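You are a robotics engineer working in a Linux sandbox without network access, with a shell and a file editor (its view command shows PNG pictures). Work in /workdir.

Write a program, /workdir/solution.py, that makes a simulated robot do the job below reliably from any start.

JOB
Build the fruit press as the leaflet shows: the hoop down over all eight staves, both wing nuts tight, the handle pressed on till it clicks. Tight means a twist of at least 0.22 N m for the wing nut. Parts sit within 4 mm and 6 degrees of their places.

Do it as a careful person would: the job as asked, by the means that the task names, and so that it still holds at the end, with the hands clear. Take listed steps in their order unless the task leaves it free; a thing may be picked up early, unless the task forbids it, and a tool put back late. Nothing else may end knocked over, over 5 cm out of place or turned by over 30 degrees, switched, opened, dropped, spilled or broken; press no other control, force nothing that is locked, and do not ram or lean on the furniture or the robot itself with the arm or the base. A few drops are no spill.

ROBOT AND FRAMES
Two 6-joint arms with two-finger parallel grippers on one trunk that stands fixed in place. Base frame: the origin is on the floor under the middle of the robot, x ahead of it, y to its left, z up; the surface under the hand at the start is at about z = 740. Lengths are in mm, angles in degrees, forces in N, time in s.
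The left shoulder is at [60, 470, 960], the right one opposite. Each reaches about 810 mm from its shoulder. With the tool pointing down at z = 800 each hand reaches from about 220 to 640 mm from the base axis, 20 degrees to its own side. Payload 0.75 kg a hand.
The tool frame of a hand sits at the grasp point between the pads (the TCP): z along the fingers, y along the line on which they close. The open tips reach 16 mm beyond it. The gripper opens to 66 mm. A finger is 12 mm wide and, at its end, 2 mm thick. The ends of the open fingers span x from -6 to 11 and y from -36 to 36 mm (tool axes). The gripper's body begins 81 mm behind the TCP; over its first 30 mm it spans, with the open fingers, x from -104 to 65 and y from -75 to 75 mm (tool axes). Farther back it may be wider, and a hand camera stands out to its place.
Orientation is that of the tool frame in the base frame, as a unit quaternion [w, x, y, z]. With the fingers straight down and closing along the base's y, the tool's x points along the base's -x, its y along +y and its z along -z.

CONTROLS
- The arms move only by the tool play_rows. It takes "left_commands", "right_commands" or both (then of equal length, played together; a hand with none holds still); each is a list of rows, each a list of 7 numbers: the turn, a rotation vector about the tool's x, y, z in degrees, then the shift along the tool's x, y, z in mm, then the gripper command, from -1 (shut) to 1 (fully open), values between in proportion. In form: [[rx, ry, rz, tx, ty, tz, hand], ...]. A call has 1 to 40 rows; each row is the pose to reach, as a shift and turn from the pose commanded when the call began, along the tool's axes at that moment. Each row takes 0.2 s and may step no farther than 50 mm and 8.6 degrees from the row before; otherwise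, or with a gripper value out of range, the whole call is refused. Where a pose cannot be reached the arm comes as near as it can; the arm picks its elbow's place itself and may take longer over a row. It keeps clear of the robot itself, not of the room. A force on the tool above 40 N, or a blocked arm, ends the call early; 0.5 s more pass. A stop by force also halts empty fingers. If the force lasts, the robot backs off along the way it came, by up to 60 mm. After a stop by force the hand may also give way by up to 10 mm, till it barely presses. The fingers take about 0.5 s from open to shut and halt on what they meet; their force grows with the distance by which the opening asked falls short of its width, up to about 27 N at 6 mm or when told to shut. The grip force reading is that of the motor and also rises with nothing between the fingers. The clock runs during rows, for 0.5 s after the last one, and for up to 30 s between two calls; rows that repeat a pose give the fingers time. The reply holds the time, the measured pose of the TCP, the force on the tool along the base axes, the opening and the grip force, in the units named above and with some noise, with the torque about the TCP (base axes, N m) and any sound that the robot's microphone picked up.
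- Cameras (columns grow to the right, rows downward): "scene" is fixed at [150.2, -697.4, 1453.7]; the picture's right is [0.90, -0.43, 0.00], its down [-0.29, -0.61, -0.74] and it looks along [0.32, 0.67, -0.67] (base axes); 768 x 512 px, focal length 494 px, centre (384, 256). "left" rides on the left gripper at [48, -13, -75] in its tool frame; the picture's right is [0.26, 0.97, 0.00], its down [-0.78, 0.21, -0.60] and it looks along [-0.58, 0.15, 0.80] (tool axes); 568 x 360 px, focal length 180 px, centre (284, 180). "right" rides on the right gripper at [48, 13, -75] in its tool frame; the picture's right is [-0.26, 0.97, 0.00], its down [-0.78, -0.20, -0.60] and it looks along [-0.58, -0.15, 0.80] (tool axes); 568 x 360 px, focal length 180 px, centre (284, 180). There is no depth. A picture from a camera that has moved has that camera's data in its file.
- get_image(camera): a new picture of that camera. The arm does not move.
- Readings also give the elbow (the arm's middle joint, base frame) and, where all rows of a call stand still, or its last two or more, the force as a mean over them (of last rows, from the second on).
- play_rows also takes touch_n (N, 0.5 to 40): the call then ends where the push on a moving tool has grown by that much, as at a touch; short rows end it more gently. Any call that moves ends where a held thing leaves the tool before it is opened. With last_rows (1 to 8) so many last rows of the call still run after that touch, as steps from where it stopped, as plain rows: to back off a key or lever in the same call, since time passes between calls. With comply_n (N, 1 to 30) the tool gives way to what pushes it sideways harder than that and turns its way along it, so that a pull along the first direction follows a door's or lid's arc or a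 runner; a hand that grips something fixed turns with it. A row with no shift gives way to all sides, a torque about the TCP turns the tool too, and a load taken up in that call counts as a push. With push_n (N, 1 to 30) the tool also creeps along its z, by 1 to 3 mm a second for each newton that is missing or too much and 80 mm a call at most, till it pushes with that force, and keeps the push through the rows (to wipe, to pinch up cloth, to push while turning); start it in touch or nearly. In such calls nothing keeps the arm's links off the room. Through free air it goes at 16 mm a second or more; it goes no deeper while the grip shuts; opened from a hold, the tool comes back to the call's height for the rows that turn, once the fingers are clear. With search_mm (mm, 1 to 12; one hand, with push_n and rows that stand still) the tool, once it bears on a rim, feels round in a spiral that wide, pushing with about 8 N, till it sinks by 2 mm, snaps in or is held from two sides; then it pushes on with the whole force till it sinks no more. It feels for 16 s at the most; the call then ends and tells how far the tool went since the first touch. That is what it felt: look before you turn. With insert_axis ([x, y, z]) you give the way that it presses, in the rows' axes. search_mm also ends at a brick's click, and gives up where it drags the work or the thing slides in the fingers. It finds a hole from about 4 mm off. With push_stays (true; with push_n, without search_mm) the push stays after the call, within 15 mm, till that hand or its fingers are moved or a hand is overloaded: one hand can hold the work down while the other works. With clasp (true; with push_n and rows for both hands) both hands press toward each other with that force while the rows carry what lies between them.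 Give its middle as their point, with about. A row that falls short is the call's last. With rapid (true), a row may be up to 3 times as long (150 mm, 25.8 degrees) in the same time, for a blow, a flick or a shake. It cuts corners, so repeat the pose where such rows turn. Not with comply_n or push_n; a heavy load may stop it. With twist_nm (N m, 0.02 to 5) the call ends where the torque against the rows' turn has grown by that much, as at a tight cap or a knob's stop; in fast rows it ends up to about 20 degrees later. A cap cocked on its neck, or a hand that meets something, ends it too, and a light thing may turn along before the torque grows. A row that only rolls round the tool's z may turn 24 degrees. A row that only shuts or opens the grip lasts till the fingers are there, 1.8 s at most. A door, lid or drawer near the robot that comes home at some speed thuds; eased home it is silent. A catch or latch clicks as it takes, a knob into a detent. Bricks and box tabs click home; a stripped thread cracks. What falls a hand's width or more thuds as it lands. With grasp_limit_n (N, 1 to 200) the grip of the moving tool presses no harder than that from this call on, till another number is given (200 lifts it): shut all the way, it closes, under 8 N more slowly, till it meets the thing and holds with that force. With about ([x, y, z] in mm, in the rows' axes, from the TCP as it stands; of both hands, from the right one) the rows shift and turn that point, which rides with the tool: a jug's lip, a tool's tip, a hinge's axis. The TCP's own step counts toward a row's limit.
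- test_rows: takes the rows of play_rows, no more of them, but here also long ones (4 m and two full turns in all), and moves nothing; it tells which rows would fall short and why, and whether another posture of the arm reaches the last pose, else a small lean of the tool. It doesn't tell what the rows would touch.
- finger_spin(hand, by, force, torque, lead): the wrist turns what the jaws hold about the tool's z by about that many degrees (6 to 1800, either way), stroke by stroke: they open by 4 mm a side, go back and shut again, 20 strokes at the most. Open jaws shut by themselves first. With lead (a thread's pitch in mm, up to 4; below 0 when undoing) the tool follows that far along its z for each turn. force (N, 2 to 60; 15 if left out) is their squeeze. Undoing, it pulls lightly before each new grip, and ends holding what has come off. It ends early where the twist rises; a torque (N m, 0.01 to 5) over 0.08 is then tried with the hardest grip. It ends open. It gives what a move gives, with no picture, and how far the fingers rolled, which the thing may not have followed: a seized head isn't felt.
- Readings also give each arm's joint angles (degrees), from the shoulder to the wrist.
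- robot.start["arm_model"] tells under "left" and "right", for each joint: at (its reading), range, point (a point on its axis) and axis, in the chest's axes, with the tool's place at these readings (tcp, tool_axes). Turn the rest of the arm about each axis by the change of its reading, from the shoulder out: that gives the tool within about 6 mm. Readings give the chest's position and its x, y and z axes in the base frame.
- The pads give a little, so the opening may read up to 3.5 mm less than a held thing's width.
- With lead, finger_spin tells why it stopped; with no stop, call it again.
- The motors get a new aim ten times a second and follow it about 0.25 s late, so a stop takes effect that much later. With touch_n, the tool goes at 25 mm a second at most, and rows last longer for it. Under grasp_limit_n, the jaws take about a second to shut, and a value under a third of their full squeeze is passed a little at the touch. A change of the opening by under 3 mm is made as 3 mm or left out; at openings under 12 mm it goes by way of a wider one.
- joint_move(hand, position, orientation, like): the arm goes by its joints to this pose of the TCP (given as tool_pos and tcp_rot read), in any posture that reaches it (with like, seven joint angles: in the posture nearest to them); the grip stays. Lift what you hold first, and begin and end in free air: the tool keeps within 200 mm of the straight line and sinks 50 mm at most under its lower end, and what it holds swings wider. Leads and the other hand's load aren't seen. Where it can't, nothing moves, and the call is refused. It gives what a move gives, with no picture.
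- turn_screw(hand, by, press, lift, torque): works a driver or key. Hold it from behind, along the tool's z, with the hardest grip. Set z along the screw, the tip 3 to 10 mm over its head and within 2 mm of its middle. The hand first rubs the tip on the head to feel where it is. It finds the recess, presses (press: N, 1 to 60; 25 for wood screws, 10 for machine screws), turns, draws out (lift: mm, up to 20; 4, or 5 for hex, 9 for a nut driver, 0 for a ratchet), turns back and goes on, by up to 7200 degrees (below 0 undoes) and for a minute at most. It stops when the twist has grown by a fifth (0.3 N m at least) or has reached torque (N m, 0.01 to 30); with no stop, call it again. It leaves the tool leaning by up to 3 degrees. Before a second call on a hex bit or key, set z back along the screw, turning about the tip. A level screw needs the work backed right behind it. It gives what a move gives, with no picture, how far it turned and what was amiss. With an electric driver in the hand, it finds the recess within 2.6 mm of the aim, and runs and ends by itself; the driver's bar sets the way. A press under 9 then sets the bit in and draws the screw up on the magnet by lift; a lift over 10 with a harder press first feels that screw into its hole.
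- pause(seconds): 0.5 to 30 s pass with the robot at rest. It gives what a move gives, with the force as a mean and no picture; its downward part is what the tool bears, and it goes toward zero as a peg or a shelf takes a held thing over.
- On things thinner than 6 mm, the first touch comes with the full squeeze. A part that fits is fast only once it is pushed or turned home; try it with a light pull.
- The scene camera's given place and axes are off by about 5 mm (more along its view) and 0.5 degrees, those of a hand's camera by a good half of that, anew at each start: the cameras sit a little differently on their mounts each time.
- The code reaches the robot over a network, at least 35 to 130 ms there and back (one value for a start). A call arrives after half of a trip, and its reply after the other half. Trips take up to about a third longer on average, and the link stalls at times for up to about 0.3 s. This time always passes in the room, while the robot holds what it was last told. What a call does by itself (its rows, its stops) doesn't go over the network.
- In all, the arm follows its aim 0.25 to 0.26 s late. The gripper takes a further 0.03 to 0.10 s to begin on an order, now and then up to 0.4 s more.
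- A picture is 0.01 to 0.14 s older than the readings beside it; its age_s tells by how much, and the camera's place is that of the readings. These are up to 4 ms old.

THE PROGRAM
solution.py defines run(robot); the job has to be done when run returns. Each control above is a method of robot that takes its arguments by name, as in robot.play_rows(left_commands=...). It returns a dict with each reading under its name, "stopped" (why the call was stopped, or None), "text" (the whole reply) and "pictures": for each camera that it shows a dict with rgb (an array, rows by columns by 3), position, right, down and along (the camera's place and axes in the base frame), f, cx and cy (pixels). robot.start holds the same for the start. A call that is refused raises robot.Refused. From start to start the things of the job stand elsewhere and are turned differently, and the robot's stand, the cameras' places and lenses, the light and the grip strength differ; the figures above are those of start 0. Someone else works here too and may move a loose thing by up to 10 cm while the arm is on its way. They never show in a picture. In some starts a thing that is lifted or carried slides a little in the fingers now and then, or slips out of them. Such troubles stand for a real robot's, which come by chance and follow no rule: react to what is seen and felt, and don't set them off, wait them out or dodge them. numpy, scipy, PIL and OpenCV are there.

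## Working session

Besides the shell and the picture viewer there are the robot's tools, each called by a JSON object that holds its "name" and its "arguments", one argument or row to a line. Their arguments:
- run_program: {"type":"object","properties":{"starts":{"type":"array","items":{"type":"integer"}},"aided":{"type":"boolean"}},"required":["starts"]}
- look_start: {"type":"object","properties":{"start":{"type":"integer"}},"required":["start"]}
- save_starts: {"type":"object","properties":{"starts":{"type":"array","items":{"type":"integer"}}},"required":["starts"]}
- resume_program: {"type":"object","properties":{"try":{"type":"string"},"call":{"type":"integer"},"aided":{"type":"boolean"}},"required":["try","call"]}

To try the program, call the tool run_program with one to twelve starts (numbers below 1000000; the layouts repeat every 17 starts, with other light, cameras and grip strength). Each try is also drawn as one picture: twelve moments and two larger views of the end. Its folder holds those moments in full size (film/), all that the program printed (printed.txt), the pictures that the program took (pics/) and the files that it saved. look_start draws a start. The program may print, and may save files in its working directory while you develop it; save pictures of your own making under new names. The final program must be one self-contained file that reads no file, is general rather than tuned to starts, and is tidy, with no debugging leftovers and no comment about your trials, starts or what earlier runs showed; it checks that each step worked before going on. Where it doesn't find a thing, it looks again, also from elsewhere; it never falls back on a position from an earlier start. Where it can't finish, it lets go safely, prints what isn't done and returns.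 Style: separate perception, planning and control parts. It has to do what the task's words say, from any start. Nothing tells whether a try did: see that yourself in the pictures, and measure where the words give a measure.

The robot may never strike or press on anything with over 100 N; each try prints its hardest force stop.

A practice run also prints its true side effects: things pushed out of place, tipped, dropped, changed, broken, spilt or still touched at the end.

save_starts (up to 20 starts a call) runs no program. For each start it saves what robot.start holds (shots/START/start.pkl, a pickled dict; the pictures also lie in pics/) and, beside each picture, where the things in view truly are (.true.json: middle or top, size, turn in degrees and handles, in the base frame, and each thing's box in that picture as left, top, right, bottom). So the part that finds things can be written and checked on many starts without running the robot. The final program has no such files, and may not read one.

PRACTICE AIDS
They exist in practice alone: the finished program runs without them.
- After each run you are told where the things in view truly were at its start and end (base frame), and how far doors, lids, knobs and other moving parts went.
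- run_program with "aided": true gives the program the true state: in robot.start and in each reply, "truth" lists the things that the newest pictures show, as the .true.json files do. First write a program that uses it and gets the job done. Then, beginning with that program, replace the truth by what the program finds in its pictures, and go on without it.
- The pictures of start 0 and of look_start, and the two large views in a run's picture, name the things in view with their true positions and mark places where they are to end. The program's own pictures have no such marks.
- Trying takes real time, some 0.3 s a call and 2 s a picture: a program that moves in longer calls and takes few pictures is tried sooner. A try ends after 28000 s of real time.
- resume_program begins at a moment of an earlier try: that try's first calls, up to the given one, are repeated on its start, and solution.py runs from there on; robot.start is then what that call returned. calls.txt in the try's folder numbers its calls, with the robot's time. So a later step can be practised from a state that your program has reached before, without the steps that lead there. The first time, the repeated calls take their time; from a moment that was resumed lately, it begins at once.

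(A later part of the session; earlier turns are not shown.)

```bash
cd /workdir && cat src/f_plan.py src/h_control.py
```

```text
# =============================================================================
# Planning: clearances, grasps, routes, and where to draw the foot
# =============================================================================

TRAVEL_MARGIN = 22.0
STAND = np.array([(x, y, z) for x in (150, 185) for y in range(-600, 601, 15) for z in (745, 765, 785)], float)


def cloud_of(things):
    return np.vstack([STAND] + [apply(thing.place, thing.shape.cloud) for thing in things])


def arm_clearance(hand, joints, solid, cloud, limit):
    forearm = elbow_of(hand, joints) @ rot_y(joints[2] - CRANK)
    return min(solid.clearance(forward(hand, joints), cloud, limit), FOREARM_SOLID.clearance(forearm, cloud, limit))


def posture_cost(hand, tools):
    """How awkward the worst of these poses is for the arm; infinite if one is out of reach."""
    reach = max(stretch(hand, tool) for tool in tools)
    if reach > FULL_REACH - 3:
        return np.inf
    joints = np.array([inverse(hand, tool) for tool in tools])
    if not all(allowed(row + way * 2) for row in joints for way in (-1, 1)):
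        return np.inf
    strains = [(reach - 555) / 25, (40 - joints[:, 4].min()) / 12, (np.abs(joints[:, 5]).max() - 130) / 30,
               np.abs(joints[:, 3]).max() / 70, angle_between(tools[0][:3, 2], -UP) / 60]
    return (np.maximum(strains, 0) ** 2).sum()


class Stance:
    """The hand at a part where it is taken or left: whether it fits there, and how wide it may open."""

    def __init__(self, hand, grasp, place, lift, cost=0.0):
        self.hand, self.grasp, self.place = hand, grasp, place
        self.tool = place @ grasp.tool
        self.tools = [self.tool, shift(z=lift) @ self.tool, self.tool @ shift(z=-25), self.tool @ shift(z=-55)]
        self.cost = cost + posture_cost(hand, self.tools)
        self.opening = None

    def check(self, around, own):
        """Adds the cost of tight room, among the things around and at the part itself."""
        whole = np.vstack([around, apply(self.place, own)])
        joints = [inverse(self.hand, tool) for tool in self.tools]
        shut = gripper_solid(self.hand, round(self.grasp.width))
        carried = arm_clearance(self.hand, joints[1], shut, around, 8)
        best = np.inf
        for spare in (24, 16, 10, 7):
            opening = min(round(self.grasp.width) + spare, 66)
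            solid = gripper_solid(self.hand, opening)
            room = min([carried] + [arm_clearance(self.hand, joints[k], solid, whole, 8) for k in (0, 2, 3)])
            cost = ((8 - room) / 3) ** 2 if room > 1.0 else np.inf
            if cost < best:
                best, self.opening = cost, opening
            if room >= 8 or carried <= 1.0:
                break
        self.cost += best
        return self


def cheapest(stances, around, own):
    """The cheapest of the stances that the hand has room for; None if there is none."""
    best, bound, patience = None, np.inf, 6
    for stance in sorted(stances, key=lambda stance: stance.cost):
        patience -= best is not None
        if stance.cost >= bound or patience < 0:
            break
        if stance.check(around, own).cost < bound:
            best, bound = stance, stance.cost
    return best


class Transfer:
    """One hand takes a thing at one stance and leaves it at another."""

    def __init__(self, take, leave):
        self.take, self.leave, self.hand, self.grasp = take, leave, take.hand, take.grasp
        self.cost = take.cost + leave.cost + take.grasp.cost


def plan_transfer(thing, goals, others, lift, hands=HANDS, grasps=None):
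    """The cheapest way to bring a thing to one of the goals, each a pose with a cost; None if there is none."""
    around, own = cloud_of(others), thing.shape.cloud
    best = None
    for grasp in sorted(grasps or thing.kind.grasps, key=lambda grasp: grasp.cost):
        for hand in hands:
            if best and grasp.cost >= best.cost:
                return best
            take = cheapest([Stance(hand, grasp, thing.place @ same, 30) for same in thing.kind.symmetry], around, own)
            leave = take and cheapest([Stance(hand, grasp, goal, lift, cost) for goal, cost in goals], around, own)
            if leave and (best is None or Transfer(take, leave).cost < best.cost):
                best = Transfer(take, leave)
    return best


def alike(kind, place):
    return [(place @ same, 0.0) for same in kind.symmetry]


def sweep(first, second, step=1.5):
    count = int(np.abs((second - first) * (1, 1, 1, 0.6, 0.6, 0.4)).max() / step) + 1
    return [first + (second - first) * (k + 1) / count for k in range(count)]


def plan_route(hand, start, goal, solid, cloud, widening):
    """Postures from start to goal that keep clear of the cloud, the more so the farther from the ends; or None."""
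    ends = [(forward(hand, joints)[:3, 3], arm_clearance(hand, joints, solid, cloud, TRAVEL_MARGIN))
            for joints in (start, goal)]
    known = {}

    def clear(joints):
        point = forward(hand, joints)[:3, 3]
        margin = min([TRAVEL_MARGIN] + [room - 3 + widening * max(0, norm(point - end) - 25) for end, room in ends])
        return arm_clearance(hand, joints, solid, cloud, TRAVEL_MARGIN + 1) >= margin

    def free(first, second):
        key = (first.tobytes(), second.tobytes())
        if key not in known:
            steps = sweep(first, second)
            known[key] = all(clear(joints) for joints in steps[len(steps) // 2::6] + steps)
        return known[key]

    def exits(joints):
        tool = forward(hand, joints)
        moves = [shift(z=50) @ tool, shift(z=100) @ tool, tool @ shift(z=-70)]
        if ends[joints is goal][1] < 8:
            moves += [shift(*side[:2, 0] * 30, 20) @ tool for side in turns(8)]
        straight = [inverse(hand, moved) for moved in moves if reachable(hand, moved)]
        ways = [[joints]] + [[joints, lifted] for lifted in straight]
        return ways + [way + [raised] for way in ways for angle in (9, 18, 30)
                       for raised in [np.clip(way[-1] + (0, -angle, 0, 0, angle, 0), *JOINT_RANGE.T)]]

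    def length(route):
        return sum(norm((b - a) * (1, 1, 1, 0.4, 0.4, 0.2)) + 2 for a, b in zip(route, route[1:]))

    for out, back in sorted(itertools.product(exits(start), exits(goal)), key=lambda two: length(two[0] + two[1][::-1])):
        if all(free(*leg) for leg in [*zip(out, out[1:]), *zip(back, back[1:]), (out[-1], back[-1])]):
            return out[1:] + back[::-1]
    return None


def handy_places(thing, hand, others, keep_out, rest):
    """Free places on the table, with a cost each, from which a hand can take a thing with ease."""
    spots = np.array([(x, y) for x in range(300, 521, 20) for y in range(-500, 501, 20)], float)
    size = norm((apply(rest, thing.shape.vertices) - apply(rest, thing.shape.centre))[:, :2], axis=1).max()
    room = distance_map(np.vstack([cloud_of(others)[:, :2], keep_out]))[cells_of(spots)] - size
    reach = norm(spots - SHOULDER[hand][:2], axis=1)
    cost = ((np.maximum(70 - room, 0) / 20) ** 2 + (np.maximum(np.abs(reach - 420) - 70, 0) / 35) ** 2
            + norm(spots - thing.centre[:2], axis=1) / 300)
    cost[(room < 20) | (reach > 560) | (spots[:, 0] - size < 265)] = np.inf
    places = []
    while len(places) < 25 and np.isfinite(cost.min()):
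        spot = spots[cost.argmin()]
        for yaw in (0, 35, -35, 70, -70):
            place = on_table(*spot, heading(spot - SHOULDER[hand][:2]) - 90 + yaw) @ rest
            places.append((shift(*(spot - apply(place, thing.shape.centre)[:2])) @ place, cost.min() + (yaw / 25) ** 2))
        cost[norm(spots - spot, axis=1) < 75] = np.inf
    return places


FOOTPRINT = np.array([(0, 0, 86), (100, 0, 20), (-100, 0, 20), (0, -102, 14),
                      *[(x, y, 16) for x in (-70, 70) for y in (-70, 70)]], float)
GRID_CORNER, GRID_SIZE, GRID_STEP = np.array([100.0, -700.0]), (200, 350), 4.0


def cells_of(points):
    cells = np.round((points[..., :2] - GRID_CORNER) / GRID_STEP).astype(int)
    return np.clip(cells[..., 0], 0, GRID_SIZE[0] - 1), np.clip(cells[..., 1], 0, GRID_SIZE[1] - 1)


def distance_map(points):
    """How far each spot of the table is from the nearest of the points, seen from above."""
    free = np.ones(GRID_SIZE, np.uint8)
    free[cells_of(points)] = 0
    return cv2.distanceTransform(free, cv2.DIST_L2, 5) * GRID_STEP


def planar(place):
    return np.array([place[0, 3], place[1, 3], heading(place[:2, 0])])


def spots_on_foot(states, local):
    """Where points of the foot lie for each of its states (x, y, yaw)."""
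    spots = (states[..., :1] + 1j * states[..., 1:2]
             + np.exp(1j * np.radians(states[..., 2:])) * (local[:, 0] + 1j * local[:, 1]))
    return np.stack([spots.real, spots.imag], -1)


def foot_room(states, distances):
    return (distances[cells_of(spots_on_foot(states, FOOTPRINT))] - FOOTPRINT[:, 2]).min(-1)


def softly(excess):
    return np.where(excess < 1.5, excess ** 2, 3 * excess - 2.25)


def station_cost(states, stave_hand):
    """How badly the foot stands for the work: both posts have to be in reach from straight above."""
    posts = spots_on_foot(states, np.array([(POST_X, 0), (-POST_X, 0)]))
    post_reach = np.minimum(*[norm(posts - SHOULDER[hand][:2], axis=-1) for hand in HANDS])
    cost = softly(np.maximum(post_reach - 520, 0) / 12).sum(-1) + (np.maximum(355 - states[..., 0], 0) / 8) ** 2
    for hand in HANDS:
        cost += softly(np.maximum(norm(states[..., :2] - SHOULDER[hand][:2], axis=-1) - 555, 0) / 25)
    toward = SHOULDER[stave_hand][:2] - states[..., :2]
    askew = wrap(np.degrees(np.arctan2(toward[..., 1], toward[..., 0])) - states[..., 2], 180)
    return cost + (np.maximum(np.abs(askew) - 10, 0) / 25) ** 2


def drawn(states, angles, ways, count):
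    """The foot's states, 10 mm apart, as its rim is pinched at these angles and drawn these ways."""
    path = [states + 0.0 * np.stack([angles + ways] * 3, -1)]
    for _ in range(count):
        radial = np.radians(path[-1][..., 2] + angles)
        spin = 10 * np.sin(np.radians(ways) - radial) * RIM_RADIUS / (RIM_RADIUS ** 2 + 100.0 ** 2)
        path.append(path[-1] + np.stack([10 * np.cos(np.radians(ways)) + spin * RIM_RADIUS * np.sin(radial),
                                         10 * np.sin(np.radians(ways)) - spin * RIM_RADIUS * np.cos(radial),
                                         np.degrees(spin)], -1))
    return np.stack(path, -2)


def best_rim_stance(foot, hand, angle, around):
    """The best pinch on the foot's rim at this angle; one that is skew to the rim slips more easily."""
    stances = []
    for skew, yaw in itertools.product((0, 7, 14, 21), (90, -90)):
        for grasp in pinch("rim", (0, 0, 0), yaw, 6, 5, range(-30, 31, 10), (skew / 6) ** 2, best=0):
            grasp.tool = rot_z(angle) @ shift(RIM_RADIUS, 0, RIM_TOP - 4) @ rot_y(skew) @ grasp.tool
            stances.append(Stance(hand, grasp, foot.place, 0, grasp.cost))
    return cheapest(stances, around, foot.shape.cloud)


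def has_room(stance, place, around, margin):
    tool = place @ stance.grasp.tool
    return reachable(stance.hand, shift(z=40) @ tool) and reachable(stance.hand, tool) and arm_clearance(
        stance.hand, inverse(stance.hand, tool), gripper_solid(stance.hand, stance.opening), around, 20) > margin


def too_soft(hand, paths, angles, ways):
    """Where a pull runs too far across the line to the shoulder: an arm is soft that way, the more so far out."""
    radial = np.radians(paths[..., 2] + angles[..., None])
    offsets = paths[..., 0] + 1j * paths[..., 1] + RIM_RADIUS * np.exp(1j * radial) - complex(*SHOULDER[hand][:2])
    across = np.abs(np.sin(np.angle(offsets) - np.radians(ways)[:, None]))
    return np.maximum.accumulate(across > (410 / np.abs(offsets)) ** 2, -1)


def plan_draw(foot, others, stave_hand):
    """The best next pull on the foot: its stance, the states on the way, and the things that lie in it; or None."""
    angles, ways = np.arange(0, 360, 10.0), np.arange(0, 360, 4.0)
    fixed = cloud_of([thing for thing in others if thing.kind.name in ("rack", "stave")])
    paths = drawn(planar(foot.place), angles[:, None], ways, 30)
    cost = station_cost(paths, stave_hand)
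    cost[cost > cost[0, 0, 0] - 1.5] = np.inf
    cost += 0.03 * np.arange(31)
    room = foot_room(paths, distance_map(fixed))
    cost[np.minimum.accumulate(room, -1) < min(25, room[0, 0, 0] - 2)] = np.inf
    touched = {}
    for thing in others:
        if thing.kind.name not in ("rack", "stave"):
            room = foot_room(paths, distance_map(apply(thing.place, thing.shape.cloud)))
            touched[thing] = np.minimum.accumulate(room, -1) < min(22, room[0, 0, 0] - 2)
            cost += touched[thing] * {"nut": 0.0, "disc": 0.3}.get(thing.kind.name, 4.0)
    cost = np.array([np.where(too_soft(hand, paths, angles[:, None], ways), np.inf, cost) for hand in HANDS])
    stances = {}
    while np.isfinite(cost.min()):
        side, row, way, count = np.unravel_index(cost.argmin(), cost.shape)
        if (side, row) not in stances:
            stance = stances[side, row] = best_rim_stance(foot, HANDS[side], angles[row], fixed)
            cost[side, row] += 0.6 * max(stance.cost - 5, 0) if stance else np.inf
            continue
        stance, path = stances[side, row], paths[row, way, :count + 1]
        cramped = [k for k, state in enumerate(path) if not has_room(stance, on_table(*state), fixed, 10)]
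        if not cramped:
            return stance, path, [thing for thing in touched if touched[thing][row, way, count]]
        cost[side, row, np.arange(way - 2, way + 3) % len(ways), cramped[0]:] = np.inf
    return None


# =============================================================================
# Control: the arms, the grippers and the cameras
# =============================================================================

class Trouble(Exception):
    """A step did not go as it should."""


class Stopped(Trouble):
    """A move ended early."""


def tool_of(reply, hand):
    w, x, y, z = reply[hand + "_tcp_rot"]
    return pose(Rotation.from_quat([x, y, z, w]).as_matrix(), reply[hand + "_tool_pos"])


def true_tool(hand, joints, errors):
    """Where the tool is at these readings, given the errors of the joints, the stand and the tool."""
    return shift(*errors[6:9]) @ forward(hand, joints + errors[:6]) @ shift(*errors[9:])


def lag_of(joints, way):
    """How far the aims lead the joints by weight and friction when these move up (1) or down (-1)."""
    load = 0.0025 * (1.2 * UPPER_ARM * math.sin(math.radians(joints[1] + CRANK))
                     + 0.7 * FOREARM * math.sin(math.radians(joints[1] + joints[2])))
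    return np.array([0, -0.3 - load, -0.35, 0, -0.15, 0]) + way * np.array([0.12, 0.85 * max(load - 0.3, 0.1), 0.25, 0, 0, 0.1])


class Arm:
    """One arm.  Poses are true ones, as far as the errors of its readings are known."""

    def __init__(self, robot, hand):
        self.robot, self.hand = robot, hand
        self.errors, self.trim, self.way = np.zeros(12), np.zeros(6), np.zeros(6)
        self.read(robot.start)
        self.aim = self.wanted = self.joints
        self.opening, self.load = 66.0, None
        self.grasp = self.held = self.mount = self.given_mount = None

    @property
    def tool(self):
        return true_tool(self.hand, self.joints, self.errors)

    def joints_for(self, tool):
        return inverse(self.hand, shift(*-self.errors[6:9]) @ tool @ shift(*-self.errors[9:])) - self.errors[:6]

    def lead_for(self, force):
        """How far the aims have to lead the joints for the fingertips to push with this force."""
        return jacobian(self.hand, self.joints, FINGERTIP)[:3].T @ force / STIFFNESS

    def read(self, reply):
        self.reply, self.joints = reply, inverse(self.hand, tool_of(reply, self.hand))
        self.gap = max(reply[self.hand + "_finger_gap"], 0.0)
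        self.force = np.array(reply[self.hand + "_contact_force"])

    def call(self, name, **arguments):
        try:
            self.read(getattr(self.robot, name)(**arguments))
        except self.robot.Refused as refusal:
            raise Trouble(f"{name} was refused: {refusal}") from refusal
        return self.reply

    def jump(self, joints):
        """Goes to a posture by the robot's own joint move, after which its aim is known exactly."""
        tool = forward(self.hand, joints)
        x, y, z, w = Rotation.from_matrix(tool[:3, :3]).as_quat().tolist()
        self.call("joint_move", hand=self.hand, position=tool[:3, 3].tolist(), orientation=[w, x, y, z])
        self.aim = self.wanted = joints

    def play(self, aims, **options):
        """Runs through the aims, one a row."""
        while aims:
            start, rows = inv(forward(self.hand, self.aim)), []
            for aim in aims[:40]:
                change = twist(start @ forward(self.hand, aim))
                if rows and norm(change[3:]) > 172:
                    break
                rows.append([*change[3:].tolist(), *change[:3].tolist(), self.opening / 33.0 - 1])
            reply = self.call("play_rows", **{self.hand + "_commands": rows}, **options)
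            if reply["stopped"] or "out of reach" in reply["text"]:
                self.aim, self.wanted, self.trim = self.joints, self.joints, np.zeros(6)
                raise Stopped(reply["stopped"] or "a pose was out of reach")
            self.aim, aims = aims[len(rows) - 1], aims[len(rows):]

    def follow(self, postures, stride=36.0, **options):
        """Runs through the postures on straight lines of the joints."""
        aims, last = [], self.aim
        for posture in np.clip(postures, *AIM_RANGE.T):
            for count in itertools.count(1):
                leg = [last + (posture - last) * k / count for k in range(count + 1)]
                tools = [forward(self.hand, joints) for joints in leg]
                steps = np.array([twist(inv(a) @ b) for a, b in zip(tools, tools[1:])])
                if norm(steps[:, :3], axis=1).max() < stride and norm(steps[:, 3:], axis=1).max() < 8.2:
                    break
            aims, last = aims + leg[1:], posture
        self.play(aims, **options)

    def glide(self, postures):
        """Runs through postures at speed."""
        self.trim = 0.5 * self.trim
        legs = zip([self.joints] + postures, postures)
        self.follow([end + self.trim + lag_of(end, np.sign(end - start)) for start, end in legs])
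        self.way = np.sign(postures[-1] - ([self.joints] + postures)[-2])
        self.wanted = postures[-1]
        self.trim += 0.4 * (self.wanted - self.joints)

    def step(self, target, gain=0.6, stride=12.0, **options):
        """Goes straight to a pose; the aim leads by the joints' friction and by what they have lagged so far."""
        start = true_tool(self.hand, self.wanted, self.errors)
        count = int(norm(target[:3, 3] - start[:3, 3]) / 25) + 1
        line = [self.joints_for(between(start, target, k / count)) for k in range(count + 1)]
        way = np.where(np.abs(line[-1] - self.joints) > 0.12, np.sign(line[-1] - self.joints), self.way)
        line = line if (way != self.way)[:3].any() and norm(target[:3, 3] - start[:3, 3]) > 6 else line[1:]
        self.follow([joints + self.trim + lag_of(joints, way) for joints in line], stride, **options)
        self.wanted, self.way = line[-1], way
        self.trim = np.clip(self.trim + gain * (self.wanted - self.joints), -MOST_TRIM, MOST_TRIM)

    def haul(self, target, force):
        """Goes slowly to a pose against a force.  The aim must not lead too far, or the arm counts as blocked."""
        inward = unit((SHOULDER[self.hand] - target[:3, 3]) * (1, 1, 0))
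        across = np.cross(UP, inward) * (force @ np.cross(UP, inward))
        self.wanted = self.joints_for(target)
        for share in np.linspace(0, 1, 11):
            aim = self.wanted + self.lead_for(force - share * across) + lag_of(self.wanted, np.array([0, 1, 0, 0, 0, 0]))
            if norm((forward(self.hand, aim) - forward(self.hand, self.joints))[:3, 3]) < MOST_LAG:
                break
        self.follow([aim], stride=5)

    def miss(self, target, point):
        return apply(self.tool, point) - apply(target, point)

    def settle(self, target, point=FINGERTIP, across=1.0, upward=2.0, tries=5):
        """Steps to a pose till a point of the tool is as near to its place as asked."""
        for _ in range(tries):
            self.step(target)
            miss = self.miss(target, point)
            if norm(miss[:2]) < across and abs(miss[2]) < upward:
                return True
        return False

    def ease(self):
        """Aims where the arm is, so that it neither creeps nor presses."""
        self.wanted, self.trim, self.way = self.joints, np.zeros(6), np.zeros(6)
        self.follow([self.joints + lag_of(self.joints, self.way)])

    def grip(self, opening, **options):
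        self.opening = float(np.clip(opening, 0, 66))
        self.play([self.aim] * 2, **options)
        return self.gap

    def look(self):
        picture = self.robot.get_image(camera=self.hand)["pictures"][self.hand]
        self.joints = inverse(self.hand, camera_of(picture) @ inv(self.given_mount))
        view = View(picture, self.tool @ self.mount, self.tool, self.gap)
        view.joints = self.joints
        return view

    def find_mount(self):
        """Finds where the camera truly sits, from the fingers in its first picture."""
        view, tool = View(self.robot.start["pictures"][self.hand]), tool_of(self.robot.start, self.hand)
        self.given_mount = inv(tool) @ view.camera
        fit = Fit([view], jaws_shape(self.gap), tool, spread(tool, (2.5, 2.5, 4), 0.3, view.camera),
                  blurs=(10, 7, 5, 3, 2, 1, 1))
        self.mount = inv(fit.place) @ view.camera
        return fit.support


STIFFNESS = np.array([1.35, 3.5, 2.8, 0.6, 0.8, 0.3])
AIM_RANGE = np.array([[-70, 110], [-75, 69.7], [CRANK + 6, 170], [-130, 130], [5, 125.5], [-174, 174]])
MOST_LAG = 74.0
MOST_TRIM = np.array([1.2, 2.2, 2.2, 2.5, 2.0, 2.0])
```

```bash
cd /workdir && cat src/j_job.py dev/devtools.py dev/world.py dev/e8.py dev/show.py dev/build.sh dev/lib.py
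```

```text
# =============================================================================
# The job
# =============================================================================

def fit_errors(sightings, foot):
    """The errors of both arms' readings and the foot's pose, from sightings of the foot in the tools' frames."""
    doubts = np.tile([0.7, 0.7, 0.7, 2.5, 2.0, 2.5, 4, 4, 4, 1.5, 1.5, 1.5], 2)

    def residuals(x):
        errors = dict(zip(HANDS, x[:24].reshape(2, 12)))
        misses = [twist(inv(true_tool(hand, joints, errors[hand])) @ on_table(*x[24:]) @ inv(seen))
                  for hand, joints, seen in sightings]
        return np.r_[(np.array(misses) / (1, 1, 1, 0.2, 0.2, 0.2)).ravel(), x[:24] / doubts]

    x = least_squares(residuals, np.r_[np.zeros(24), planar(foot)], loss="soft_l1", f_scale=2.0).x
    return dict(zip(HANDS, x[:24].reshape(2, 12))), on_table(*x[24:])


def parked(hand):
    return outward(hand, (235, -SENSE[hand] * 440, 1090))


def overlooking(hand, point, target, roll=0.0):
    """The tool at a point, turned so that the target lies in the clear part of its picture."""
    sight = np.asarray(target, float) - point
    slope = angle_between(sight, -UP)
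    tools = [shift(*point) @ rot_z(heading(sight)) @ rot_y(-min(slope - 18, 35) + 0) @ POINTING_DOWN @ rot_z(roll)]
    return tools[0]


class Hands:
    """Takes and leaves things with either arm, and keeps track of where they are."""

    def __init__(self, robot):
        self.robot = robot
        self.arms = {hand: Arm(robot, hand) for hand in HANDS}
        self.things = []

    def of_kind(self, name):
        return [thing for thing in self.things if thing.kind.name == name]

    def others(self, thing):
        return [item for item in self.things if item is not thing]

    def travel(self, arm, target):
        idle = self.arms[other(arm.hand)]
        if norm(idle.tool[:3, 3] - parked(idle.hand)[:3, 3]) > 40:
            self.go(idle, parked(idle.hand))
        self.go(arm, target)

    def go(self, arm, target):
        blocks = gripper_blocks(arm.hand, arm.gap if arm.load else arm.opening)
        if arm.load:
            blocks += [(placed(arm.held, block), 0.0) for block in arm.load.shape.boxes]
        start, goal, cloud = inverse(arm.hand, arm.tool), inverse(arm.hand, target), cloud_of(self.others(arm.load))
        for widening in (0.12, 0.04, 0.0):
            route = plan_route(arm.hand, start, goal, Solid(blocks), cloud, widening)
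            if route:
                break
        else:
            raise Trouble("there is no clear way")
        arm.glide([arm.joints_for(forward(arm.hand, joints)) for joints in route])

    def observe(self, view, thing, arm, **doubts):
        """Corrects a thing's place, and that of all that sits in it, from a view."""
        fit = track(view, thing, nearby(thing, self.others(arm.load)), **doubts)
        if fit.support > 0.4:
            self.relocate(thing, fit.place, 1.5)
        return fit

    def relocate(self, thing, place, doubt):
        change = place @ inv(thing.place)
        for item in [thing, *[item for item in self.things if item.seat is thing]]:
            item.place = change @ item.place
        thing.doubt = doubt

    def take(self, thing, stance, lift=30.0):
        arm, grasp = self.arms[stance.hand], stance.grasp
        same = min(thing.kind.symmetry, key=lambda same: norm(turn_of(inv(thing.place @ same) @ stance.place)))
        thing.place, thing.rest = thing.place @ same, thing.rest @ same
        arm.opening = stance.opening
        self.travel(arm, thing.place @ grasp.tool @ shift(z=-55))
        for back in (55, 25):
            if back < 55:
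                arm.settle(thing.place @ grasp.tool @ shift(z=-back), across=2.5, upward=5, tries=2)
            view = arm.look()
            if thing.seat:
                self.observe(view, thing.seat, arm)
            if self.observe(view, thing, arm).support < 0.4:
                raise Trouble(f"the {thing.kind.name} is not where it was")
        arm.settle(thing.place @ grasp.tool @ shift(z=-10), across=2.0, upward=4, tries=3)
        arm.settle(thing.place @ grasp.tool, across=1.5, upward=1.5)
        arm.ease()
        gap = arm.grip(0)
        if not -4.5 < gap - grasp.width < 4:
            raise Trouble(f"the fingers did not get the {thing.kind.name}")
        arm.load, arm.grasp, arm.held = thing, grasp, inv(arm.tool) @ thing.place
        if lift:
            thing.seat = None
            tool = arm.tool
            for height in (8, 18):
                arm.step(shift(z=height) @ tool, stride=6)
            arm.settle(shift(z=lift) @ tool, across=8, upward=5, tries=3)

    def sight(self, arm, base):
        """Looks at the held thing and at the base that it is to go on."""
        view = arm.look()
        fit = track_held(view, arm.load, arm.grasp, arm.held)
        if fit.support > 0.4:
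            arm.held = inv(view.tool) @ fit.place
        view.hide([(arm.load.shape, view.tool @ arm.held)], 2)
        if base:
            self.observe(view, base, arm)

    def lower(self, arm, goal, top, bottom, point):
        """Lowers the held thing from one height over its goal to another; false if it meets something."""
        point = apply(arm.held, point)
        for height in np.linspace(top, bottom, int((top - bottom) / 3.5) + 2)[1:]:
            arm.step(shift(z=height) @ goal @ inv(arm.held), gain=0.5)
        target, stalls = shift(z=bottom) @ goal @ inv(arm.held), 0
        while arm.miss(target, point)[2] > 2.0 and stalls < 3:
            before = arm.miss(target, point)[2]
            arm.step(target, gain=0.5)
            stalls += before - arm.miss(target, point)[2] < 0.7
        return stalls < 3

    def leave(self, thing, stance, base, entry, lift, point=(0, 0, 0)):
        """Sets the held thing down.  Its last millimetres, from the height of entry, are guided by the base."""
        arm = self.arms[stance.hand]
        local = inv(base.place) @ stance.place if base else stance.place

        def goal():
            return base.place @ local if base else local

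        def hover(height, **limits):
            arm.settle(shift(z=height) @ goal() @ inv(arm.held), apply(arm.held, point), **limits)

        self.travel(arm, shift(z=lift) @ goal() @ inv(arm.held))
        self.sight(arm, base)
        for attempt in range(4):
            hover(entry + 8, across=1.5, upward=3, tries=4)
            self.sight(arm, base)
            hover(entry + 4, across=0.9, upward=2.5, tries=4)
            if self.lower(arm, goal(), entry + 4, max(entry - 5, 0), point) or not entry:
                break
            self.sight(arm, base)
            arm.ease()
        else:
            raise Trouble(f"the {thing.kind.name} does not go in")
        if entry > 5:
            arm.step(shift(z=-3) @ goal() @ inv(arm.held), gain=0, stride=4)
        thing.place, thing.seat, thing.doubt = goal(), base, 1.5
        thing.rest = local if base else shift(*-local[:2, 3], -TABLE_Z) @ local
        self.release(arm, stance.opening)

    def release(self, arm, opening):
        arm.ease()
        arm.grip(opening)
        arm.load = None
        tool = arm.tool
        arm.step(tool @ shift(z=-22))
        arm.step(tool @ shift(z=-55), stride=30)

    def draw(self, foot, stance, path):
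        """Draws the foot by its rim toward the end of a path, as far as it and the hand have room."""
        arm, around = self.arms[stance.hand], cloud_of([thing for thing in self.others(foot) if thing.seat is not foot])
        distances = distance_map(around)
        self.take(foot, stance, lift=0)
        end = apply(on_table(*path[-1]) @ stance.grasp.tool, FINGERTIP)
        end[2] = apply(arm.tool, FINGERTIP)[2]
        course, pull, stalls = unit(end - apply(arm.tool, FINGERTIP)), 10.0, 0
        least_room = min(foot_room(planar(foot.place), distances) - 4, 10)
        while stalls < 5 and foot_room(planar(foot.place), distances) > least_room:
            here, tool = apply(arm.tool, FINGERTIP), foot.levelled() @ stance.grasp.tool
            way, length = unit((end - here) * (1, 1, 0)), min((end - here) @ course, 15)
            tool = shift(*np.r_[(here + way * length)[:2], end[2]] - apply(tool, FINGERTIP)) @ tool
            if length < 4 or not has_room(stance, tool @ inv(stance.grasp.tool), around, 2):
                break
            try:
                arm.haul(tool, pull * way - np.clip(1.5 * (here[2] - end[2]), 0, 5) * UP)
            except Stopped:
                stalls = 5
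            advance = (apply(arm.tool, FINGERTIP) - here) @ way
            log('pull',pull,arm.force,advance,apply(arm.tool, FINGERTIP)-end,'lag',norm((forward(arm.hand, arm.aim) - forward(arm.hand, arm.joints))[:3, 3]),arm.aim-arm.joints)
            pull += min(0.3 * (0.6 * length - advance), 35 - norm(arm.force))
            stalls += advance < 2
            self.relocate(foot, arm.tool @ arm.held, 3.0)
            self.observe(arm.look(), foot, arm, turns=2.0)
            arm.held = inv(arm.tool) @ foot.place
        arm.haul(arm.tool, np.zeros(3))
        self.release(arm, stance.opening)
        foot.doubt = 5.0
        self.observe(arm.look(), foot, arm)

import pickle, time, os, glob
np.set_printoptions(precision=1, suppress=True, linewidth=200)
exec(open('/workdir/dev/world.py').read())
class Spy:
    """Wraps the robot: logs every call, keeps the newest truth."""
    def __init__(s, robot):
        global SPY; SPY=s
        s.r=robot; s.start=robot.start; s.Refused=robot.Refused; s.log=[]; s.truth=robot.start.get('truth'); s.n=0; s.out=open('log.txt','w')
    def __getattr__(s, name):
        def f(**k):
            r=getattr(s.r,name)(**k); s.n+=1
            if 'truth' in r: s.truth=r['truth']
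            extra=[l for l in r['text'].split('\n') if not re.match(r'(left|right)_|chest|t:|taken|(left|right) joints allow|stops so far|every row',l)]
            if extra: log('   #',name,extra)
            return r
        return f
def log(*a):
    print(SPY.n,*[round(float(x),2) if isinstance(x,(float,np.floating)) else x for x in a],file=SPY.out,flush=True)
def say(*a):
    log(*a); print(SPY.n,*[round(float(x),2) if isinstance(x,(float,np.floating)) else x for x in a],flush=True)
def keep(view,name,**k):
    pickle.dump(dict(rgb=view.rgb.astype(np.uint8),camera=view.camera,tool=view.tool,gap=view.gap,f=view.f,middle=view.middle,**k),open(name+'.view','wb'))
def tpose(t,off=(0,0)): return on_table(*t['centre'][:2],t['yaw'])@shift(*off)
def thing_(L,name): return [t for t in L if t['name']==name]
def pack(things): return [(t.kind.name,t.place,t.rest,t.doubt,things.index(t.seat) if t.seat else None) for t in things]
def unpack(P):
    T=[Thing(*p[:4]) for p in P]
    for t,p in zip(T,P): t.seat=T[p[4]] if p[4] is not None else None
    return T
def shape_name(s): return [k for k in KINDS if KINDS[k].shape is s][0]
_track,_held=track,track_held
def track(view,thing,others,**k):
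    t0=time.process_time(); f=_track(view,thing,others,**k)
    log('track',thing.kind.name,f.support,int(f.seen),'moved',apply(f.place,thing.shape.centre)-thing.centre,turn_of(f.place@inv(thing.place)),time.process_time()-t0)
    keep(view,f'{SPY.n:04d}_{thing.kind.name}',kind=thing.kind.name,prior=thing.place,rest=thing.rest,doubt=thing.doubt,place=f.place,others=[(shape_name(s),p) for s,p in others],hidden=np.packbits(view.hidden),truth=SPY.truth); return f
def track_held(view,thing,grasp,held):
    f=_held(view,thing,grasp,held)
    log('held',thing.kind.name,f.support,int(f.seen),twist(inv(view.tool)@f.place@grasp.tool))
    keep(view,f'{SPY.n:04d}_held_{thing.kind.name}',kind=thing.kind.name,prior=view.tool@held,grasp=grasp.tool,place=f.place,others=[],truth=SPY.truth); return f
_step=Arm.step
def step(self,target,*a,**k):
    _step(self,target,*a,**k)
    p=apply(self.held,(0,0,0)) if self.load else FINGERTIP
    log('  step to',apply(target,p),'miss',self.miss(target,p),'F',self.force,'gap',self.gap)
Arm.step=step
def checkpoint(H,name):
    for h in HANDS: a=H.arms[h]
    H.arms['left'].call('pause',seconds=.5)
    pickle.dump(dict(things=pack(H.things),arms={h:{k:getattr(a,k) for k in('errors','trim','way','wanted','aim','opening','mount','given_mount')} for h,a in H.arms.items()},t=H.arms['left'].reply['t'],n=SPY.n),open(f'ckpt_{name}.pkl','wb'))
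    say('checkpoint',name)
def restore(H,robot):
    if robot.start['t']<1: return None
    F=[f for f in glob.glob('/workdir/runs/*/ckpt_*.pkl') for d in [pickle.load(open(f,'rb'))] if abs(d['t']-robot.start['t'])<.06]
    f=sorted(F)[-1]; d=pickle.load(open(f,'rb')); H.things=unpack(d['things']); SPY.n=d['n']
    for h,a in H.arms.items(): a.__dict__.update(d['arms'][h])
    for a in H.arms.values():
        if 'lead' in a.__dict__: a.wanted=a.joints
    for t in H.of_kind('stave'):
        if t.seat is None: t.seat=H.of_kind('rack')[0]
    say('restored',f); return f.split('ckpt_')[1][:-4]
def tr(name,near=None):
    L=[t for t in SPY.truth if NAMES.get(t['name'])==name]
    if near is not None: L=sorted(L,key=lambda t:norm(t['centre']-near))[:1]
    return [(t['centre'],t['yaw'],t['tilt']) for t in L]

_play=Arm.play
def play(self,aims,**k):
    q0=self.joints
    try: _play(self,aims,**k)
    finally:
        with open('servo.txt','a') as f: print(SPY.n,HANDS.index(self.hand),len(aims),int(self.load is not None),*np.r_[q0,aims[-1],self.joints,self.force].round(3),file=f)
Arm.play=play
NAMES={'press foot':'foot','strainer disc':'disc','stave':'stave','hoop':'hoop','press head':'head','wing nut':'nut','press handle':'handle','stave rack':'rack'}
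LYING_NUT=shift(0,11,9)@rot_x(90)
def true_place(t):
    k=NAMES[t['name']]; z=t['foot_top_z'][0]-TABLE_Z
    rest=shift(z=z) if z>1 else np.eye(4)
    if k=='nut' and t['tilt']>60: rest=LYING_NUT
    return on_table(*t['centre'][:2],t['yaw'])@(shift(0,13.5) if k=='foot' else rest),rest
def world_from_truth(L):
    return [Thing(NAMES[t['name']],*true_place(t)) for t in sorted(L,key=lambda t:t['name']!='press foot') if t['name'] in NAMES]
def calibrate(H):
    foot=H.things[0]; sightings=[]
    for h,a in H.arms.items():
        a.find_mount(); a.jump(inverse(h,parked(h)))
    for h,a in H.arms.items():
        s=-SENSE[h]; a.opening=66
        for point,roll in (((300,s*330,1060),0),((480,s*270,1050),25),((330,s*110,1050),-30),((290,s*20,1000),20)):
            T=overlooking(h,point,foot.centre-(0,0,60),roll)
            if not reachable(h,T): say('unreachable',point); continue
            H.travel(a,T); v=a.look(); foot.doubt=3
            f=track(v,foot,nearby(foot,H.things),shifts=4,turns=3)
            if f.support>.5: sightings.append((h,v.joints,inv(v.tool)@f.place))
    E,foot.place=fit_errors(sightings,foot.place)
    for h in HANDS: H.arms[h].errors=E[h]; say(h,E[h])
    say('foot',planar(foot.place),tr('foot'))
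def move(H,t,goals,base,entry,lift,**k):
    p=plan_transfer(t,goals,H.others(t),lift,**k)
    if not p: return False
    say('transfer',t.kind.name,p.hand,p.grasp.name,p.grasp.lean,p.cost,p.take.opening,p.leave.opening)
    H.take(t,p.take); H.leave(t,p.leave,base,entry,lift)
    a=H.arms[p.hand]; v=a.look(); f=track(v,t,nearby(t,H.things)); say('left',t.kind.name,f.support,t.centre,tr(t.kind.name,t.centre),tr('foot')); return True
def run(robot):
    robot=Spy(robot); H=Hands(robot); at=restore(H,robot)
    if not at:
        H.things=world_from_truth(robot.truth)
        for t in H.of_kind('stave'): t.seat=H.of_kind('rack')[0]
        calibrate(H); checkpoint(H,'cal'); at='cal'
    foot=H.things[0]
    if at=='cal':
        ko=np.array([(x,y) for x in range(250,600,10) for y in range(-150,150,10)])
        for t,h in zip(sorted(H.of_kind('nut'),key=lambda t:t.centre[1]),('right','left')):
            for i in range(2):
                if move(H,t,[(p@s,c) for p,c in handy_places(t,h,H.others(t),ko,np.eye(4)) for s in turns(2)],None,0,30): break
                move(H,t,[(p@s,c) for p,c in handy_places(t,h,H.others(t),ko,LYING_NUT) for s in turns(2)],None,0,30)
        checkpoint(H,'nuts'); at='nuts'
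    if at=='nuts':
        for i in range(6):
            p=plan_draw(foot,[t for t in H.others(foot) if t.seat is not foot],'left')
            if not p: break
            say('draw',p[0].hand,p[1][-1],[t.kind.name for t in p[2]])
            for t in p[2]:
                ko=np.vstack([apply(on_table(*st),FOOT.cloud[::5])[:,:2] for st in [*p[1],(355,-20,115)]])
                move(H,t,[(q@s,c) for q,c in handy_places(t,'right',H.others(t),ko,np.eye(4))[::5] for s in t.kind.symmetry],None,0,30)
            if not p[2]: H.draw(foot,*p[:2]); say(planar(foot.place),tr('foot'))
        checkpoint(H,'drawn'); at='drawn'
    if at=='drawn':
        t=H.of_kind('disc')[0]; move(H,t,alike(t.kind,foot.place@shift(z=FLOOR_Z)),foot,16,35)
        checkpoint(H,'disc'); at='disc'
    if at=='disc':
        P=[foot.place@rot_z(45*k-90)@shift(0,POCKET_RADIUS,FLOOR_Z) for k in range(8)]
        far=lambda k:-norm(P[k][:3,3]-SHOULDER['left'])
        for k in sorted((0,2,4,6),key=far)+sorted((1,3,5,7),key=far):
            for t in sorted([t for t in H.of_kind('stave') if t.seat is not foot],key=lambda t:-norm(t.centre-SHOULDER['left'])):
                if move(H,t,alike(t.kind,foot.place@rot_z(45*k-90)@shift(0,POCKET_RADIUS,FLOOR_Z)),foot,16,35): break
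            else: say('no plan',k)
        checkpoint(H,'staves'); at='staves'
    if at=='staves':
        P=[foot.place@rot_z(45*k-90)@shift(0,POCKET_RADIUS,FLOOR_Z) for k in range(8)]
        t=min(H.of_kind('stave'),key=lambda t:norm(t.place[:3,3]-P[7][:3,3])); say(move(H,t,alike(t.kind,P[1]),foot,16,35))
        t=[t for t in H.of_kind('stave') if t.seat is not foot][0]; say(move(H,t,alike(t.kind,foot.place@rot_z(45*7-90)@shift(0,POCKET_RADIUS,FLOOR_Z)),foot,16,35))
        t=H.of_kind('hoop')[0]; move(H,t,[(foot.place@rot_z(22.5+45*k)@shift(z=134.8),0) for k in range(8)],foot,15,35)
        checkpoint(H,'hoop'); at='hoop'
    if at=='hoop':
        t=H.of_kind('head')[0]
        for i in range(2):
            try: move(H,t,alike(t.kind,foot.place@shift(z=SHOULDER_Z-BAR_LOW)),foot,25.2,45); break
            except Trouble as e:
                say(e)
                if 'where' not in str(e): break
                robot.get_image(camera='scene'); t.place=true_place(thing_(robot.truth,'press head')[0])[0]
        checkpoint(H,'head'); at='head'
"""show.py run cols pattern... : overlays of saved fits"""
from calib import *
def rundir(r): return sorted(glob.glob(f'/workdir/runs/{r}*'))[-1]
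if __name__=='__main__':
    d=rundir(sys.argv[1]); cols=int(sys.argv[2]); ims=[]
    for pat in sys.argv[3:]:
        full=pat.endswith('!'); pat=pat.rstrip('!')
        for f in sorted(glob.glob(f'{d}/{pat}*.view')):
            v=loadview(f); D=v.d
            if 'hidden' in D: v.hidden=np.unpackbits(D['hidden'])[:v.hidden.size].reshape(v.size)
            W=1500//cols
            im=draw(v,[(KINDS[D['kind']].shape,D['place'])] if 'kind' in D else [],others=[(KINDS[k].shape,p) for k,p in D.get('others',[])],maxw=(W,W*.75),pad=25,box=(0,0,v.size[1],v.size[0]) if full else None)
            cv2.putText(im,os.path.basename(f)[:-5],(3,14),0,.5,(255,255,0),1); ims.append(im)
    tile(ims,cols)
#!/bin/bash
# build.sh [extra files...] -> solution.py
cd /workdir; cat src/*.py "$@" > solution.py; python3 -c "import ast;ast.parse(open('solution.py').read())" && wc -l solution.py
import os; os.environ["OMP_NUM_THREADS"]=os.environ["OPENBLAS_NUM_THREADS"]="1"
import glob,pickle,json,sys,os,time
def load_src(ns, only=None):
    for f in sorted(glob.glob('/workdir/src/*.py')):
        if only and os.path.basename(f)[0] not in only: continue
        exec(compile(open(f).read(),f,'exec'),ns)
def truth(s):
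    T={}
    for c in ['scene','left','right']:
        for t in json.load(open(f'/workdir/shots/{s}/pics/000_{c}.true.json'))['things']: T[(t['name'],tuple(t['centre']))]=t
    return list(T.values())
def pic(f,cam=None):
    r=pickle.load(open(f,'rb')); P=r['pictures']
    return P[cam] if cam else list(P.values())[0]
sys.path.insert(0,'/workdir/dev')
from mont import mont
```

```bash
cd /workdir && cat dev/calib.py; grep -n pause runs/025*/calls.txt; tail -60 runs/025*/log.txt; ls runs/025*/ | head -30; ls runs/025*/pics | tail
```

```text
from lib import *
load_src(globals())
np.set_printoptions(precision=2,suppress=True,linewidth=200)
def qp(r,h): q=r[h+'_tcp_rot']; return pose(Rotation.from_quat([*q[1:],q[0]]).as_matrix(), r[h+'_tool_pos'])
def draw(view,items,sc=3,box=None,gamma=.7,others=(),pad=12,maxw=None):
    im=(255*(view.rgb[:,:,::-1]/255.)**gamma).astype(np.uint8)
    os_=[Outline(view,s,T,2,[x for x in items if x[1] is not T]+list(others)) for s,T in items]
    os2=[(o,T) for o,(s,T) in zip(os_,items) if o.count]
    if box is None:
        if os2:
            P=np.vstack([o.pixels for o,T in os2]); x0,y0=np.maximum(P.min(0)-pad,0).astype(int); x1,y1=(P.max(0)+pad).astype(int)
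        else: x0,y0,x1,y1=0,0,568,360
    else: x0,y0,x1,y1=box
    im=im[y0:y1,x0:x1]
    if maxw: sc=min(maxw[0]/im.shape[1],maxw[1]/im.shape[0])
    im=cv2.resize(im,None,fx=sc,fy=sc,interpolation=cv2.INTER_CUBIC)
    for o,T in os2:
        w=o.match(T,.7)[1]/np.maximum(o.weight,1e-6)
        for p,ww in zip(o.pixels,w):
            c=((p-(x0,y0)+.5)*sc-.5)*16
            cv2.circle(im,(int(c[0]),int(c[1])),14,(0,255,0) if ww>.5 else (255,0,255),-1,cv2.LINE_AA,4)
    return im
def calibrate(build,par,obs,free,blurs=(3,2,1.5,1,1,.8,.8),spacing=2.5,sig=4.,verbose=True):
    """obs: list of dict(views, place, prior, cov, others, sub=[T...])"""
    par=dict(par); p0=dict(par); n=len(free)
    for blur in blurs:
        S=Shape(build(par),spacing)
        dV=[]
        for k in free:
            q=dict(par); q[k]+=.01
            V=np.vstack([b[0] for _,b in build(q)]); d=(V-S.vertices)/.01
            dV.append(d[S.ends[:,0]]*(1-S.share[:,None])+d[S.ends[:,1]]*S.share[:,None])
        dV=np.array(dV)
        H=np.eye(n)/sig**2; g=np.array([p0[k]-par[k] for k in free])/sig**2; sup=[]
        for o in obs:
            F=Fit(o['views'],S,o['prior'],o['cov'],o.get('others',()),start=o['place'],blurs=(blur,)); o['place']=F.place; o['fit']=F; sup.append(F.support)
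            K=inv(o['cov']); A=K.copy(); a=-K@twist(inv(o['prior'])@F.place); B=np.zeros((6,n))
            for ol in F.outlines:
                gaps,w=ol.match(F.place,blur*.7); w=w/max(blur,1)**2; J=ol.jacobian(F.place)
                Jp=np.einsum('nj,knj->nk',J[:,:3],dV[:,ol.index])
                A+=J.T@(J*w[:,None]); a+=J.T@(gaps*w); B+=J.T@(Jp*w[:,None]); H+=Jp.T@(Jp*w[:,None]); g+=Jp.T@(gaps*w)
            H-=B.T@inv(A)@B; g-=B.T@inv(A)@a; o['sch']=(inv(A),a,B)
        dx=np.linalg.solve(H,g)
        for o in obs: Ai,a,B=o['sch']; o['place']=o['place']@untwist(Ai@(a-B@dx))
        for k,d in zip(free,dx): par[k]+=d
        if verbose: print('blur',blur,'support',np.mean(sup).round(3),'step',np.abs(dx).max().round(2))
    sd=np.sqrt(np.diag(inv(H)))
    print(', '.join(f'{k}={par[k]:.1f}' for k in par)); print('weak:',{k:round(s,1) for k,s in zip(free,sd) if s>.4})
    return par
def mount_of(d,h):
    v=View(d['pictures'][h]); T=qp(d,h)
    F=Fit([v],jaws_shape(d[h+'_finger_gap']),T,spread(T,(2.5,2.5,4),.3,v.camera),blurs=(10,7,5,3,2,1,1))
    return inv(F.place)@v.camera, inv(T)@v.camera   # true, given camera in tool
_mc={}
def hview(run,name,start,gap=66):
    r=pickle.load(open(f'/workdir/runs/{run}/{name}.pkl','rb')); h=list(r['pictures'])[0]; p=r['pictures'][h]
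    if (start,h) not in _mc: _mc[start,h]=mount_of(pickle.load(open(f'/workdir/shots/{start}/start.pkl','rb')),h)
    true,given=_mc[start,h]; tool=camera_of(p)@inv(given)
    v=View(p,tool@true,tool,gap); v.truth=r.get('truth'); v.hand=h
    return v
def tpose(t,off=(0,0)): return on_table(*t['centre'][:2],t['yaw'])@shift(*off)
def thing(L,name): return [t for t in L if t['name']==name]
def loadview(f):
    d=pickle.load(open(f,'rb'))
    v=View(dict(rgb=d['rgb'],f=d['f'],cx=d['middle'][0]+.5,cy=d['middle'][1]+.5),d['camera'],d['tool'],d['gap']); v.d=d
    return v
def tile(ims,cols,out='/workdir/v/a.png'):
    H=max(i.shape[0] for i in ims); W=max(i.shape[1] for i in ims)
    ims=[np.pad(i,((0,H-i.shape[0]+2),(0,W-i.shape[1]+2),(0,0))) for i in ims]
    ims+=[ims[0]*0]*(-len(ims)%cols)
    cv2.imwrite(out,np.vstack([np.hstack(ims[i:i+cols]) for i in range(0,len(ims),cols)]))
20:20 30.1 s pause
72:72 103.3 s pause
230:230 252.8 s pause
261:261 289.3 s pause
460:460 521.8 s pause
551:551 634.6 s pause
585:585 673.5 s pause
521 True
521 transfer hoop right wall 0 0.04 42 42
524 track hoop 0.75 229 moved [-1.4 -1.9 -1.8] [0.2 0.3 0.7] 0.02
525   step to [ 452.3 -411.4  768.8] miss [2.7 4.6 2.2] F [-1.   0.7  1.9] gap 42.0
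526   step to [ 452.3 -411.4  768.8] miss [2.7 2.7 1.3] F [1.2 0.2 1.3] gap 42.0
527 track hoop 0.7 210 moved [-0.9 -0.3  1.2] [0.  0.1 0.1] 0.01
528   step to [ 451.3 -411.6  755. ] miss [1.9 0.7 1.3] F [ 0.5 -0.5  1.4] gap 42.0
529   step to [ 451.3 -411.5  745. ] miss [-1.2 -0.  -0.3] F [-0.1  0.   1.6] gap 42.0
532   step to [ 399.6 -380.2  747.4] miss [1.6 3.5 1.7] F [-0.4  0.3 -4.3] gap 16.8
533   step to [ 399.6 -380.2  757.4] miss [2.5 2.6 0.4] F [ 1.5 -0.3 -5.2] gap 16.8
534   step to [ 399.6 -380.2  769.4] miss [0.7 1.5 0.8] F [-0.4  0.2 -5. ] gap 16.8
536 held hoop 0.62 122 [-0.9 -0.2 -0.1 -0.9  1.2  1.1]
536 track foot 0.69 557 moved [-1.3 -0.4 -1.4] [-0.3  0.1 -0.1] 0.03
537   step to [353.6 -22.4 897.5] miss [ 5.7 -2.   5.1] F [ 0.  -0.3 -0.7] gap 16.8
538   step to [353.6 -22.4 897.5] miss [ 2.6 -1.6  1.5] F [ 1.2  0.2 -0.4] gap 16.8
539   step to [353.6 -22.4 897.5] miss [ 0.9 -1.  -0.5] F [ 0.1 -1.8 -0.5] gap 16.8
540 held hoop 0.61 122 [-1.  -0.2 -0.3 -0.8  1.3  1. ]
540 track foot 0.61 588 moved [0.2 0.4 1.3] [ 0.1 -0.1  0. ] 0.15
541   step to [353.8 -22.  894.8] miss [ 0.6 -0.2 -0.2] F [ 2.2  0.7 -0.1] gap 16.8
542   step to [353.8 -22.  891.8] miss [ 0.6 -0.   1.2] F [-0.3  0.7  0.3] gap 16.8
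543   step to [353.8 -22.  888.8] miss [1.2 0.8 1. ] F [1.9 0.  0.5] gap 16.8
544   step to [353.8 -22.  885.8] miss [0.8 0.7 1.7] F [1.  0.9 3. ] gap 16.8
545   step to [353.8 -22.  872.8] miss [1.7 0.7 6.4] F [1.1 0.2 8.6] gap 16.4
548   step to [372.5 -78.6 908.5] miss [2.2 1.2 8.4] F [ 1.   0.8 -2.7] gap 42.4
549   step to [371.2 -78.5 941.4] miss [ 2.8 -1.2  3.3] F [-0.3  1.5 -3.2] gap 42.4
550 track hoop 0.7 222 moved [ 1.5 -0.2 -0.4] [ 0.5 -0.1  0.1] 0.01
550 left hoop 0.7 [353.8 -22.  884.8] [([357.0, -21.0, 885.0], 134.0, 0)] [([343.0, -20.0, 845.0], -96.0, 0)]
551 checkpoint hoop
551 transfer head right boss 20 2.38 52 52
553 track head 0.7 309 moved [-1.1 -3.1 -0.2] [0.6 0.2 0.2] 0.03
554   step to [ 645.3 -356.2  828.6] miss [1.3 0.4 2.4] F [ 1.4 -0.5  1.9] gap 52.5
555 track head 0.7 353 moved [-0.4  0.1 -0.2] [ 0.   0.1 -0. ] 0.02
556   step to [ 645.4 -350.9  814.3] miss [-2.5  0.7 -2.4] F [-12.5  -0.9   0.7] gap 52.5
557   step to [ 645.4 -350.9  814.3] miss [ 0.1 -0.9  0.8] F [ 5.   0.7 -2.8] gap 52.5
558   step to [ 645.7 -347.4  805. ] miss [ 1.2 -0.7  1.5] F [ 0.2 -0.1  1.4] gap 52.5
561   step to [ 645.1 -348.4  747.7] miss [ 1.3  1.3 -1.1] F [10.3 -0.5 -7.7] gap 30.2
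562   step to [ 645.1 -348.4  757.7] miss [-2.3  1.5 -3.5] F [ 1.3 -0.5 -8.1] gap 30.2
563   step to [ 645.1 -348.4  769.7] miss [-1.4 -0.3 -0.9] F [ 1.5  0.1 -8.3] gap 30.2
565 held head 0.71 242 [ 2.9 -0.4  1.2 -1.1  0.6  0.7]
565 track foot 0.65 4 moved [ 2.  -0.4 -1.1] [ 0.3 -0.3 -0.3] 0.02
566   step to [355.6 -22.7 909.3] miss [ 4.  -1.3  2.6] F [ 5.3  7.2 -3.2] gap 30.2
567   step to [355.6 -22.7 909.3] miss [ 2.9 -1.1  0.2] F [ 5.   6.7 -4.4] gap 30.2
568   step to [355.6 -22.7 909.3] miss [ 1.7 -0.4  0. ] F [ 5.3  7.2 -4.6] gap 30.2
569   step to [355.6 -22.7 909.3] miss [0.1 0.3 0.1] F [ 5.9  7.3 -4.5] gap 30.2
570 held head 0.71 242 [ 3.  -0.4  1.  -1.   0.4  0.6]
570 track foot 0.87 2 moved [-0.3  0.1  0.1] [0.  0.2 0. ] 0.01
571   step to [355.4 -22.6 905.3] miss [-1.6  0.2  3.5] F [-0.3  0.9 -2.9] gap 30.2
572   step to [355.4 -22.6 905.3] miss [-1.3  0.8  2.8] F [-0.8 -0.4 -2.9] gap 30.2
573   step to [355.4 -22.6 905.3] miss [-1.3  0.7  1.6] F [ 0.   0.  -2.6] gap 30.2
574   step to [355.4 -22.6 905.3] miss [-1.1 -0.6 -2.2] F [-2.4 -3.8 -4.5] gap 30.2
575   step to [355.4 -22.6 902.3] miss [-0.9 -0.7 -1. ] F [ 0.9  0.6 -0.9] gap 30.2
576   step to [355.4 -22.6 899.3] miss [-0.7 -0.3  0.7] F [-1.6 -2.4  0.1] gap 30.2
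577   step to [355.4 -22.6 896.3] miss [-0.4 -0.6  2. ] F [-1.6 -2.1  0.5] gap 30.0
578   step to [355.4 -22.6 896.3] miss [-0.1 -0.7  0.8] F [-2.4 -2.7 -0.8] gap 30.2
579   step to [355.4 -22.6 873.1] miss [1.1 0.7 5.1] F [-1.9 -3.3  8.5] gap 29.8
582   step to [355.  -25.  968.1] miss [ 2.5 -0.1  7.1] F [-1.   0.3 -2.2] gap 51.9
583   step to [350.  -35.8 998.9] miss [-0.7  0.   2.1] F [-0.4 -0.1 -2.7] gap 51.9
584 track head 0.62 331 moved [ 0.8 -0.9  1.4] [0.3 0.1 0.5] 0.13
584 left head 0.62 [355.5 -22.6 936.6] [([357.0, -20.0, 935.0], -96.0, 0)] [([343.0, -20.0, 845.0], -96.0, 0)]
585 checkpoint head
0463_foot.view
0463_stave.view
0466_foot.view
0466_stave.view
0475_foot.view
0475_held_stave.view
0478_foot.view
0478_held_stave.view
0491_stave.view
0494_rack.view
0494_stave.view
0497_rack.view
0497_stave.view
0507_foot.view
0507_held_stave.view
0509_foot.view
0509_held_stave.view
0521_stave.view
0524_hoop.view
0527_hoop.view
0536_foot.view
0536_held_hoop.view
0540_foot.view
0540_held_hoop.view
0550_hoop.view
0553_head.view
0555_head.view
0565_foot.view
0565_held_head.view
0570_foot.view
606_right.json
606_right.png
608_right.json
608_right.png
618_right.json
618_right.png
623_right.json
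623_right.png
637_right.json
637_right.png
```

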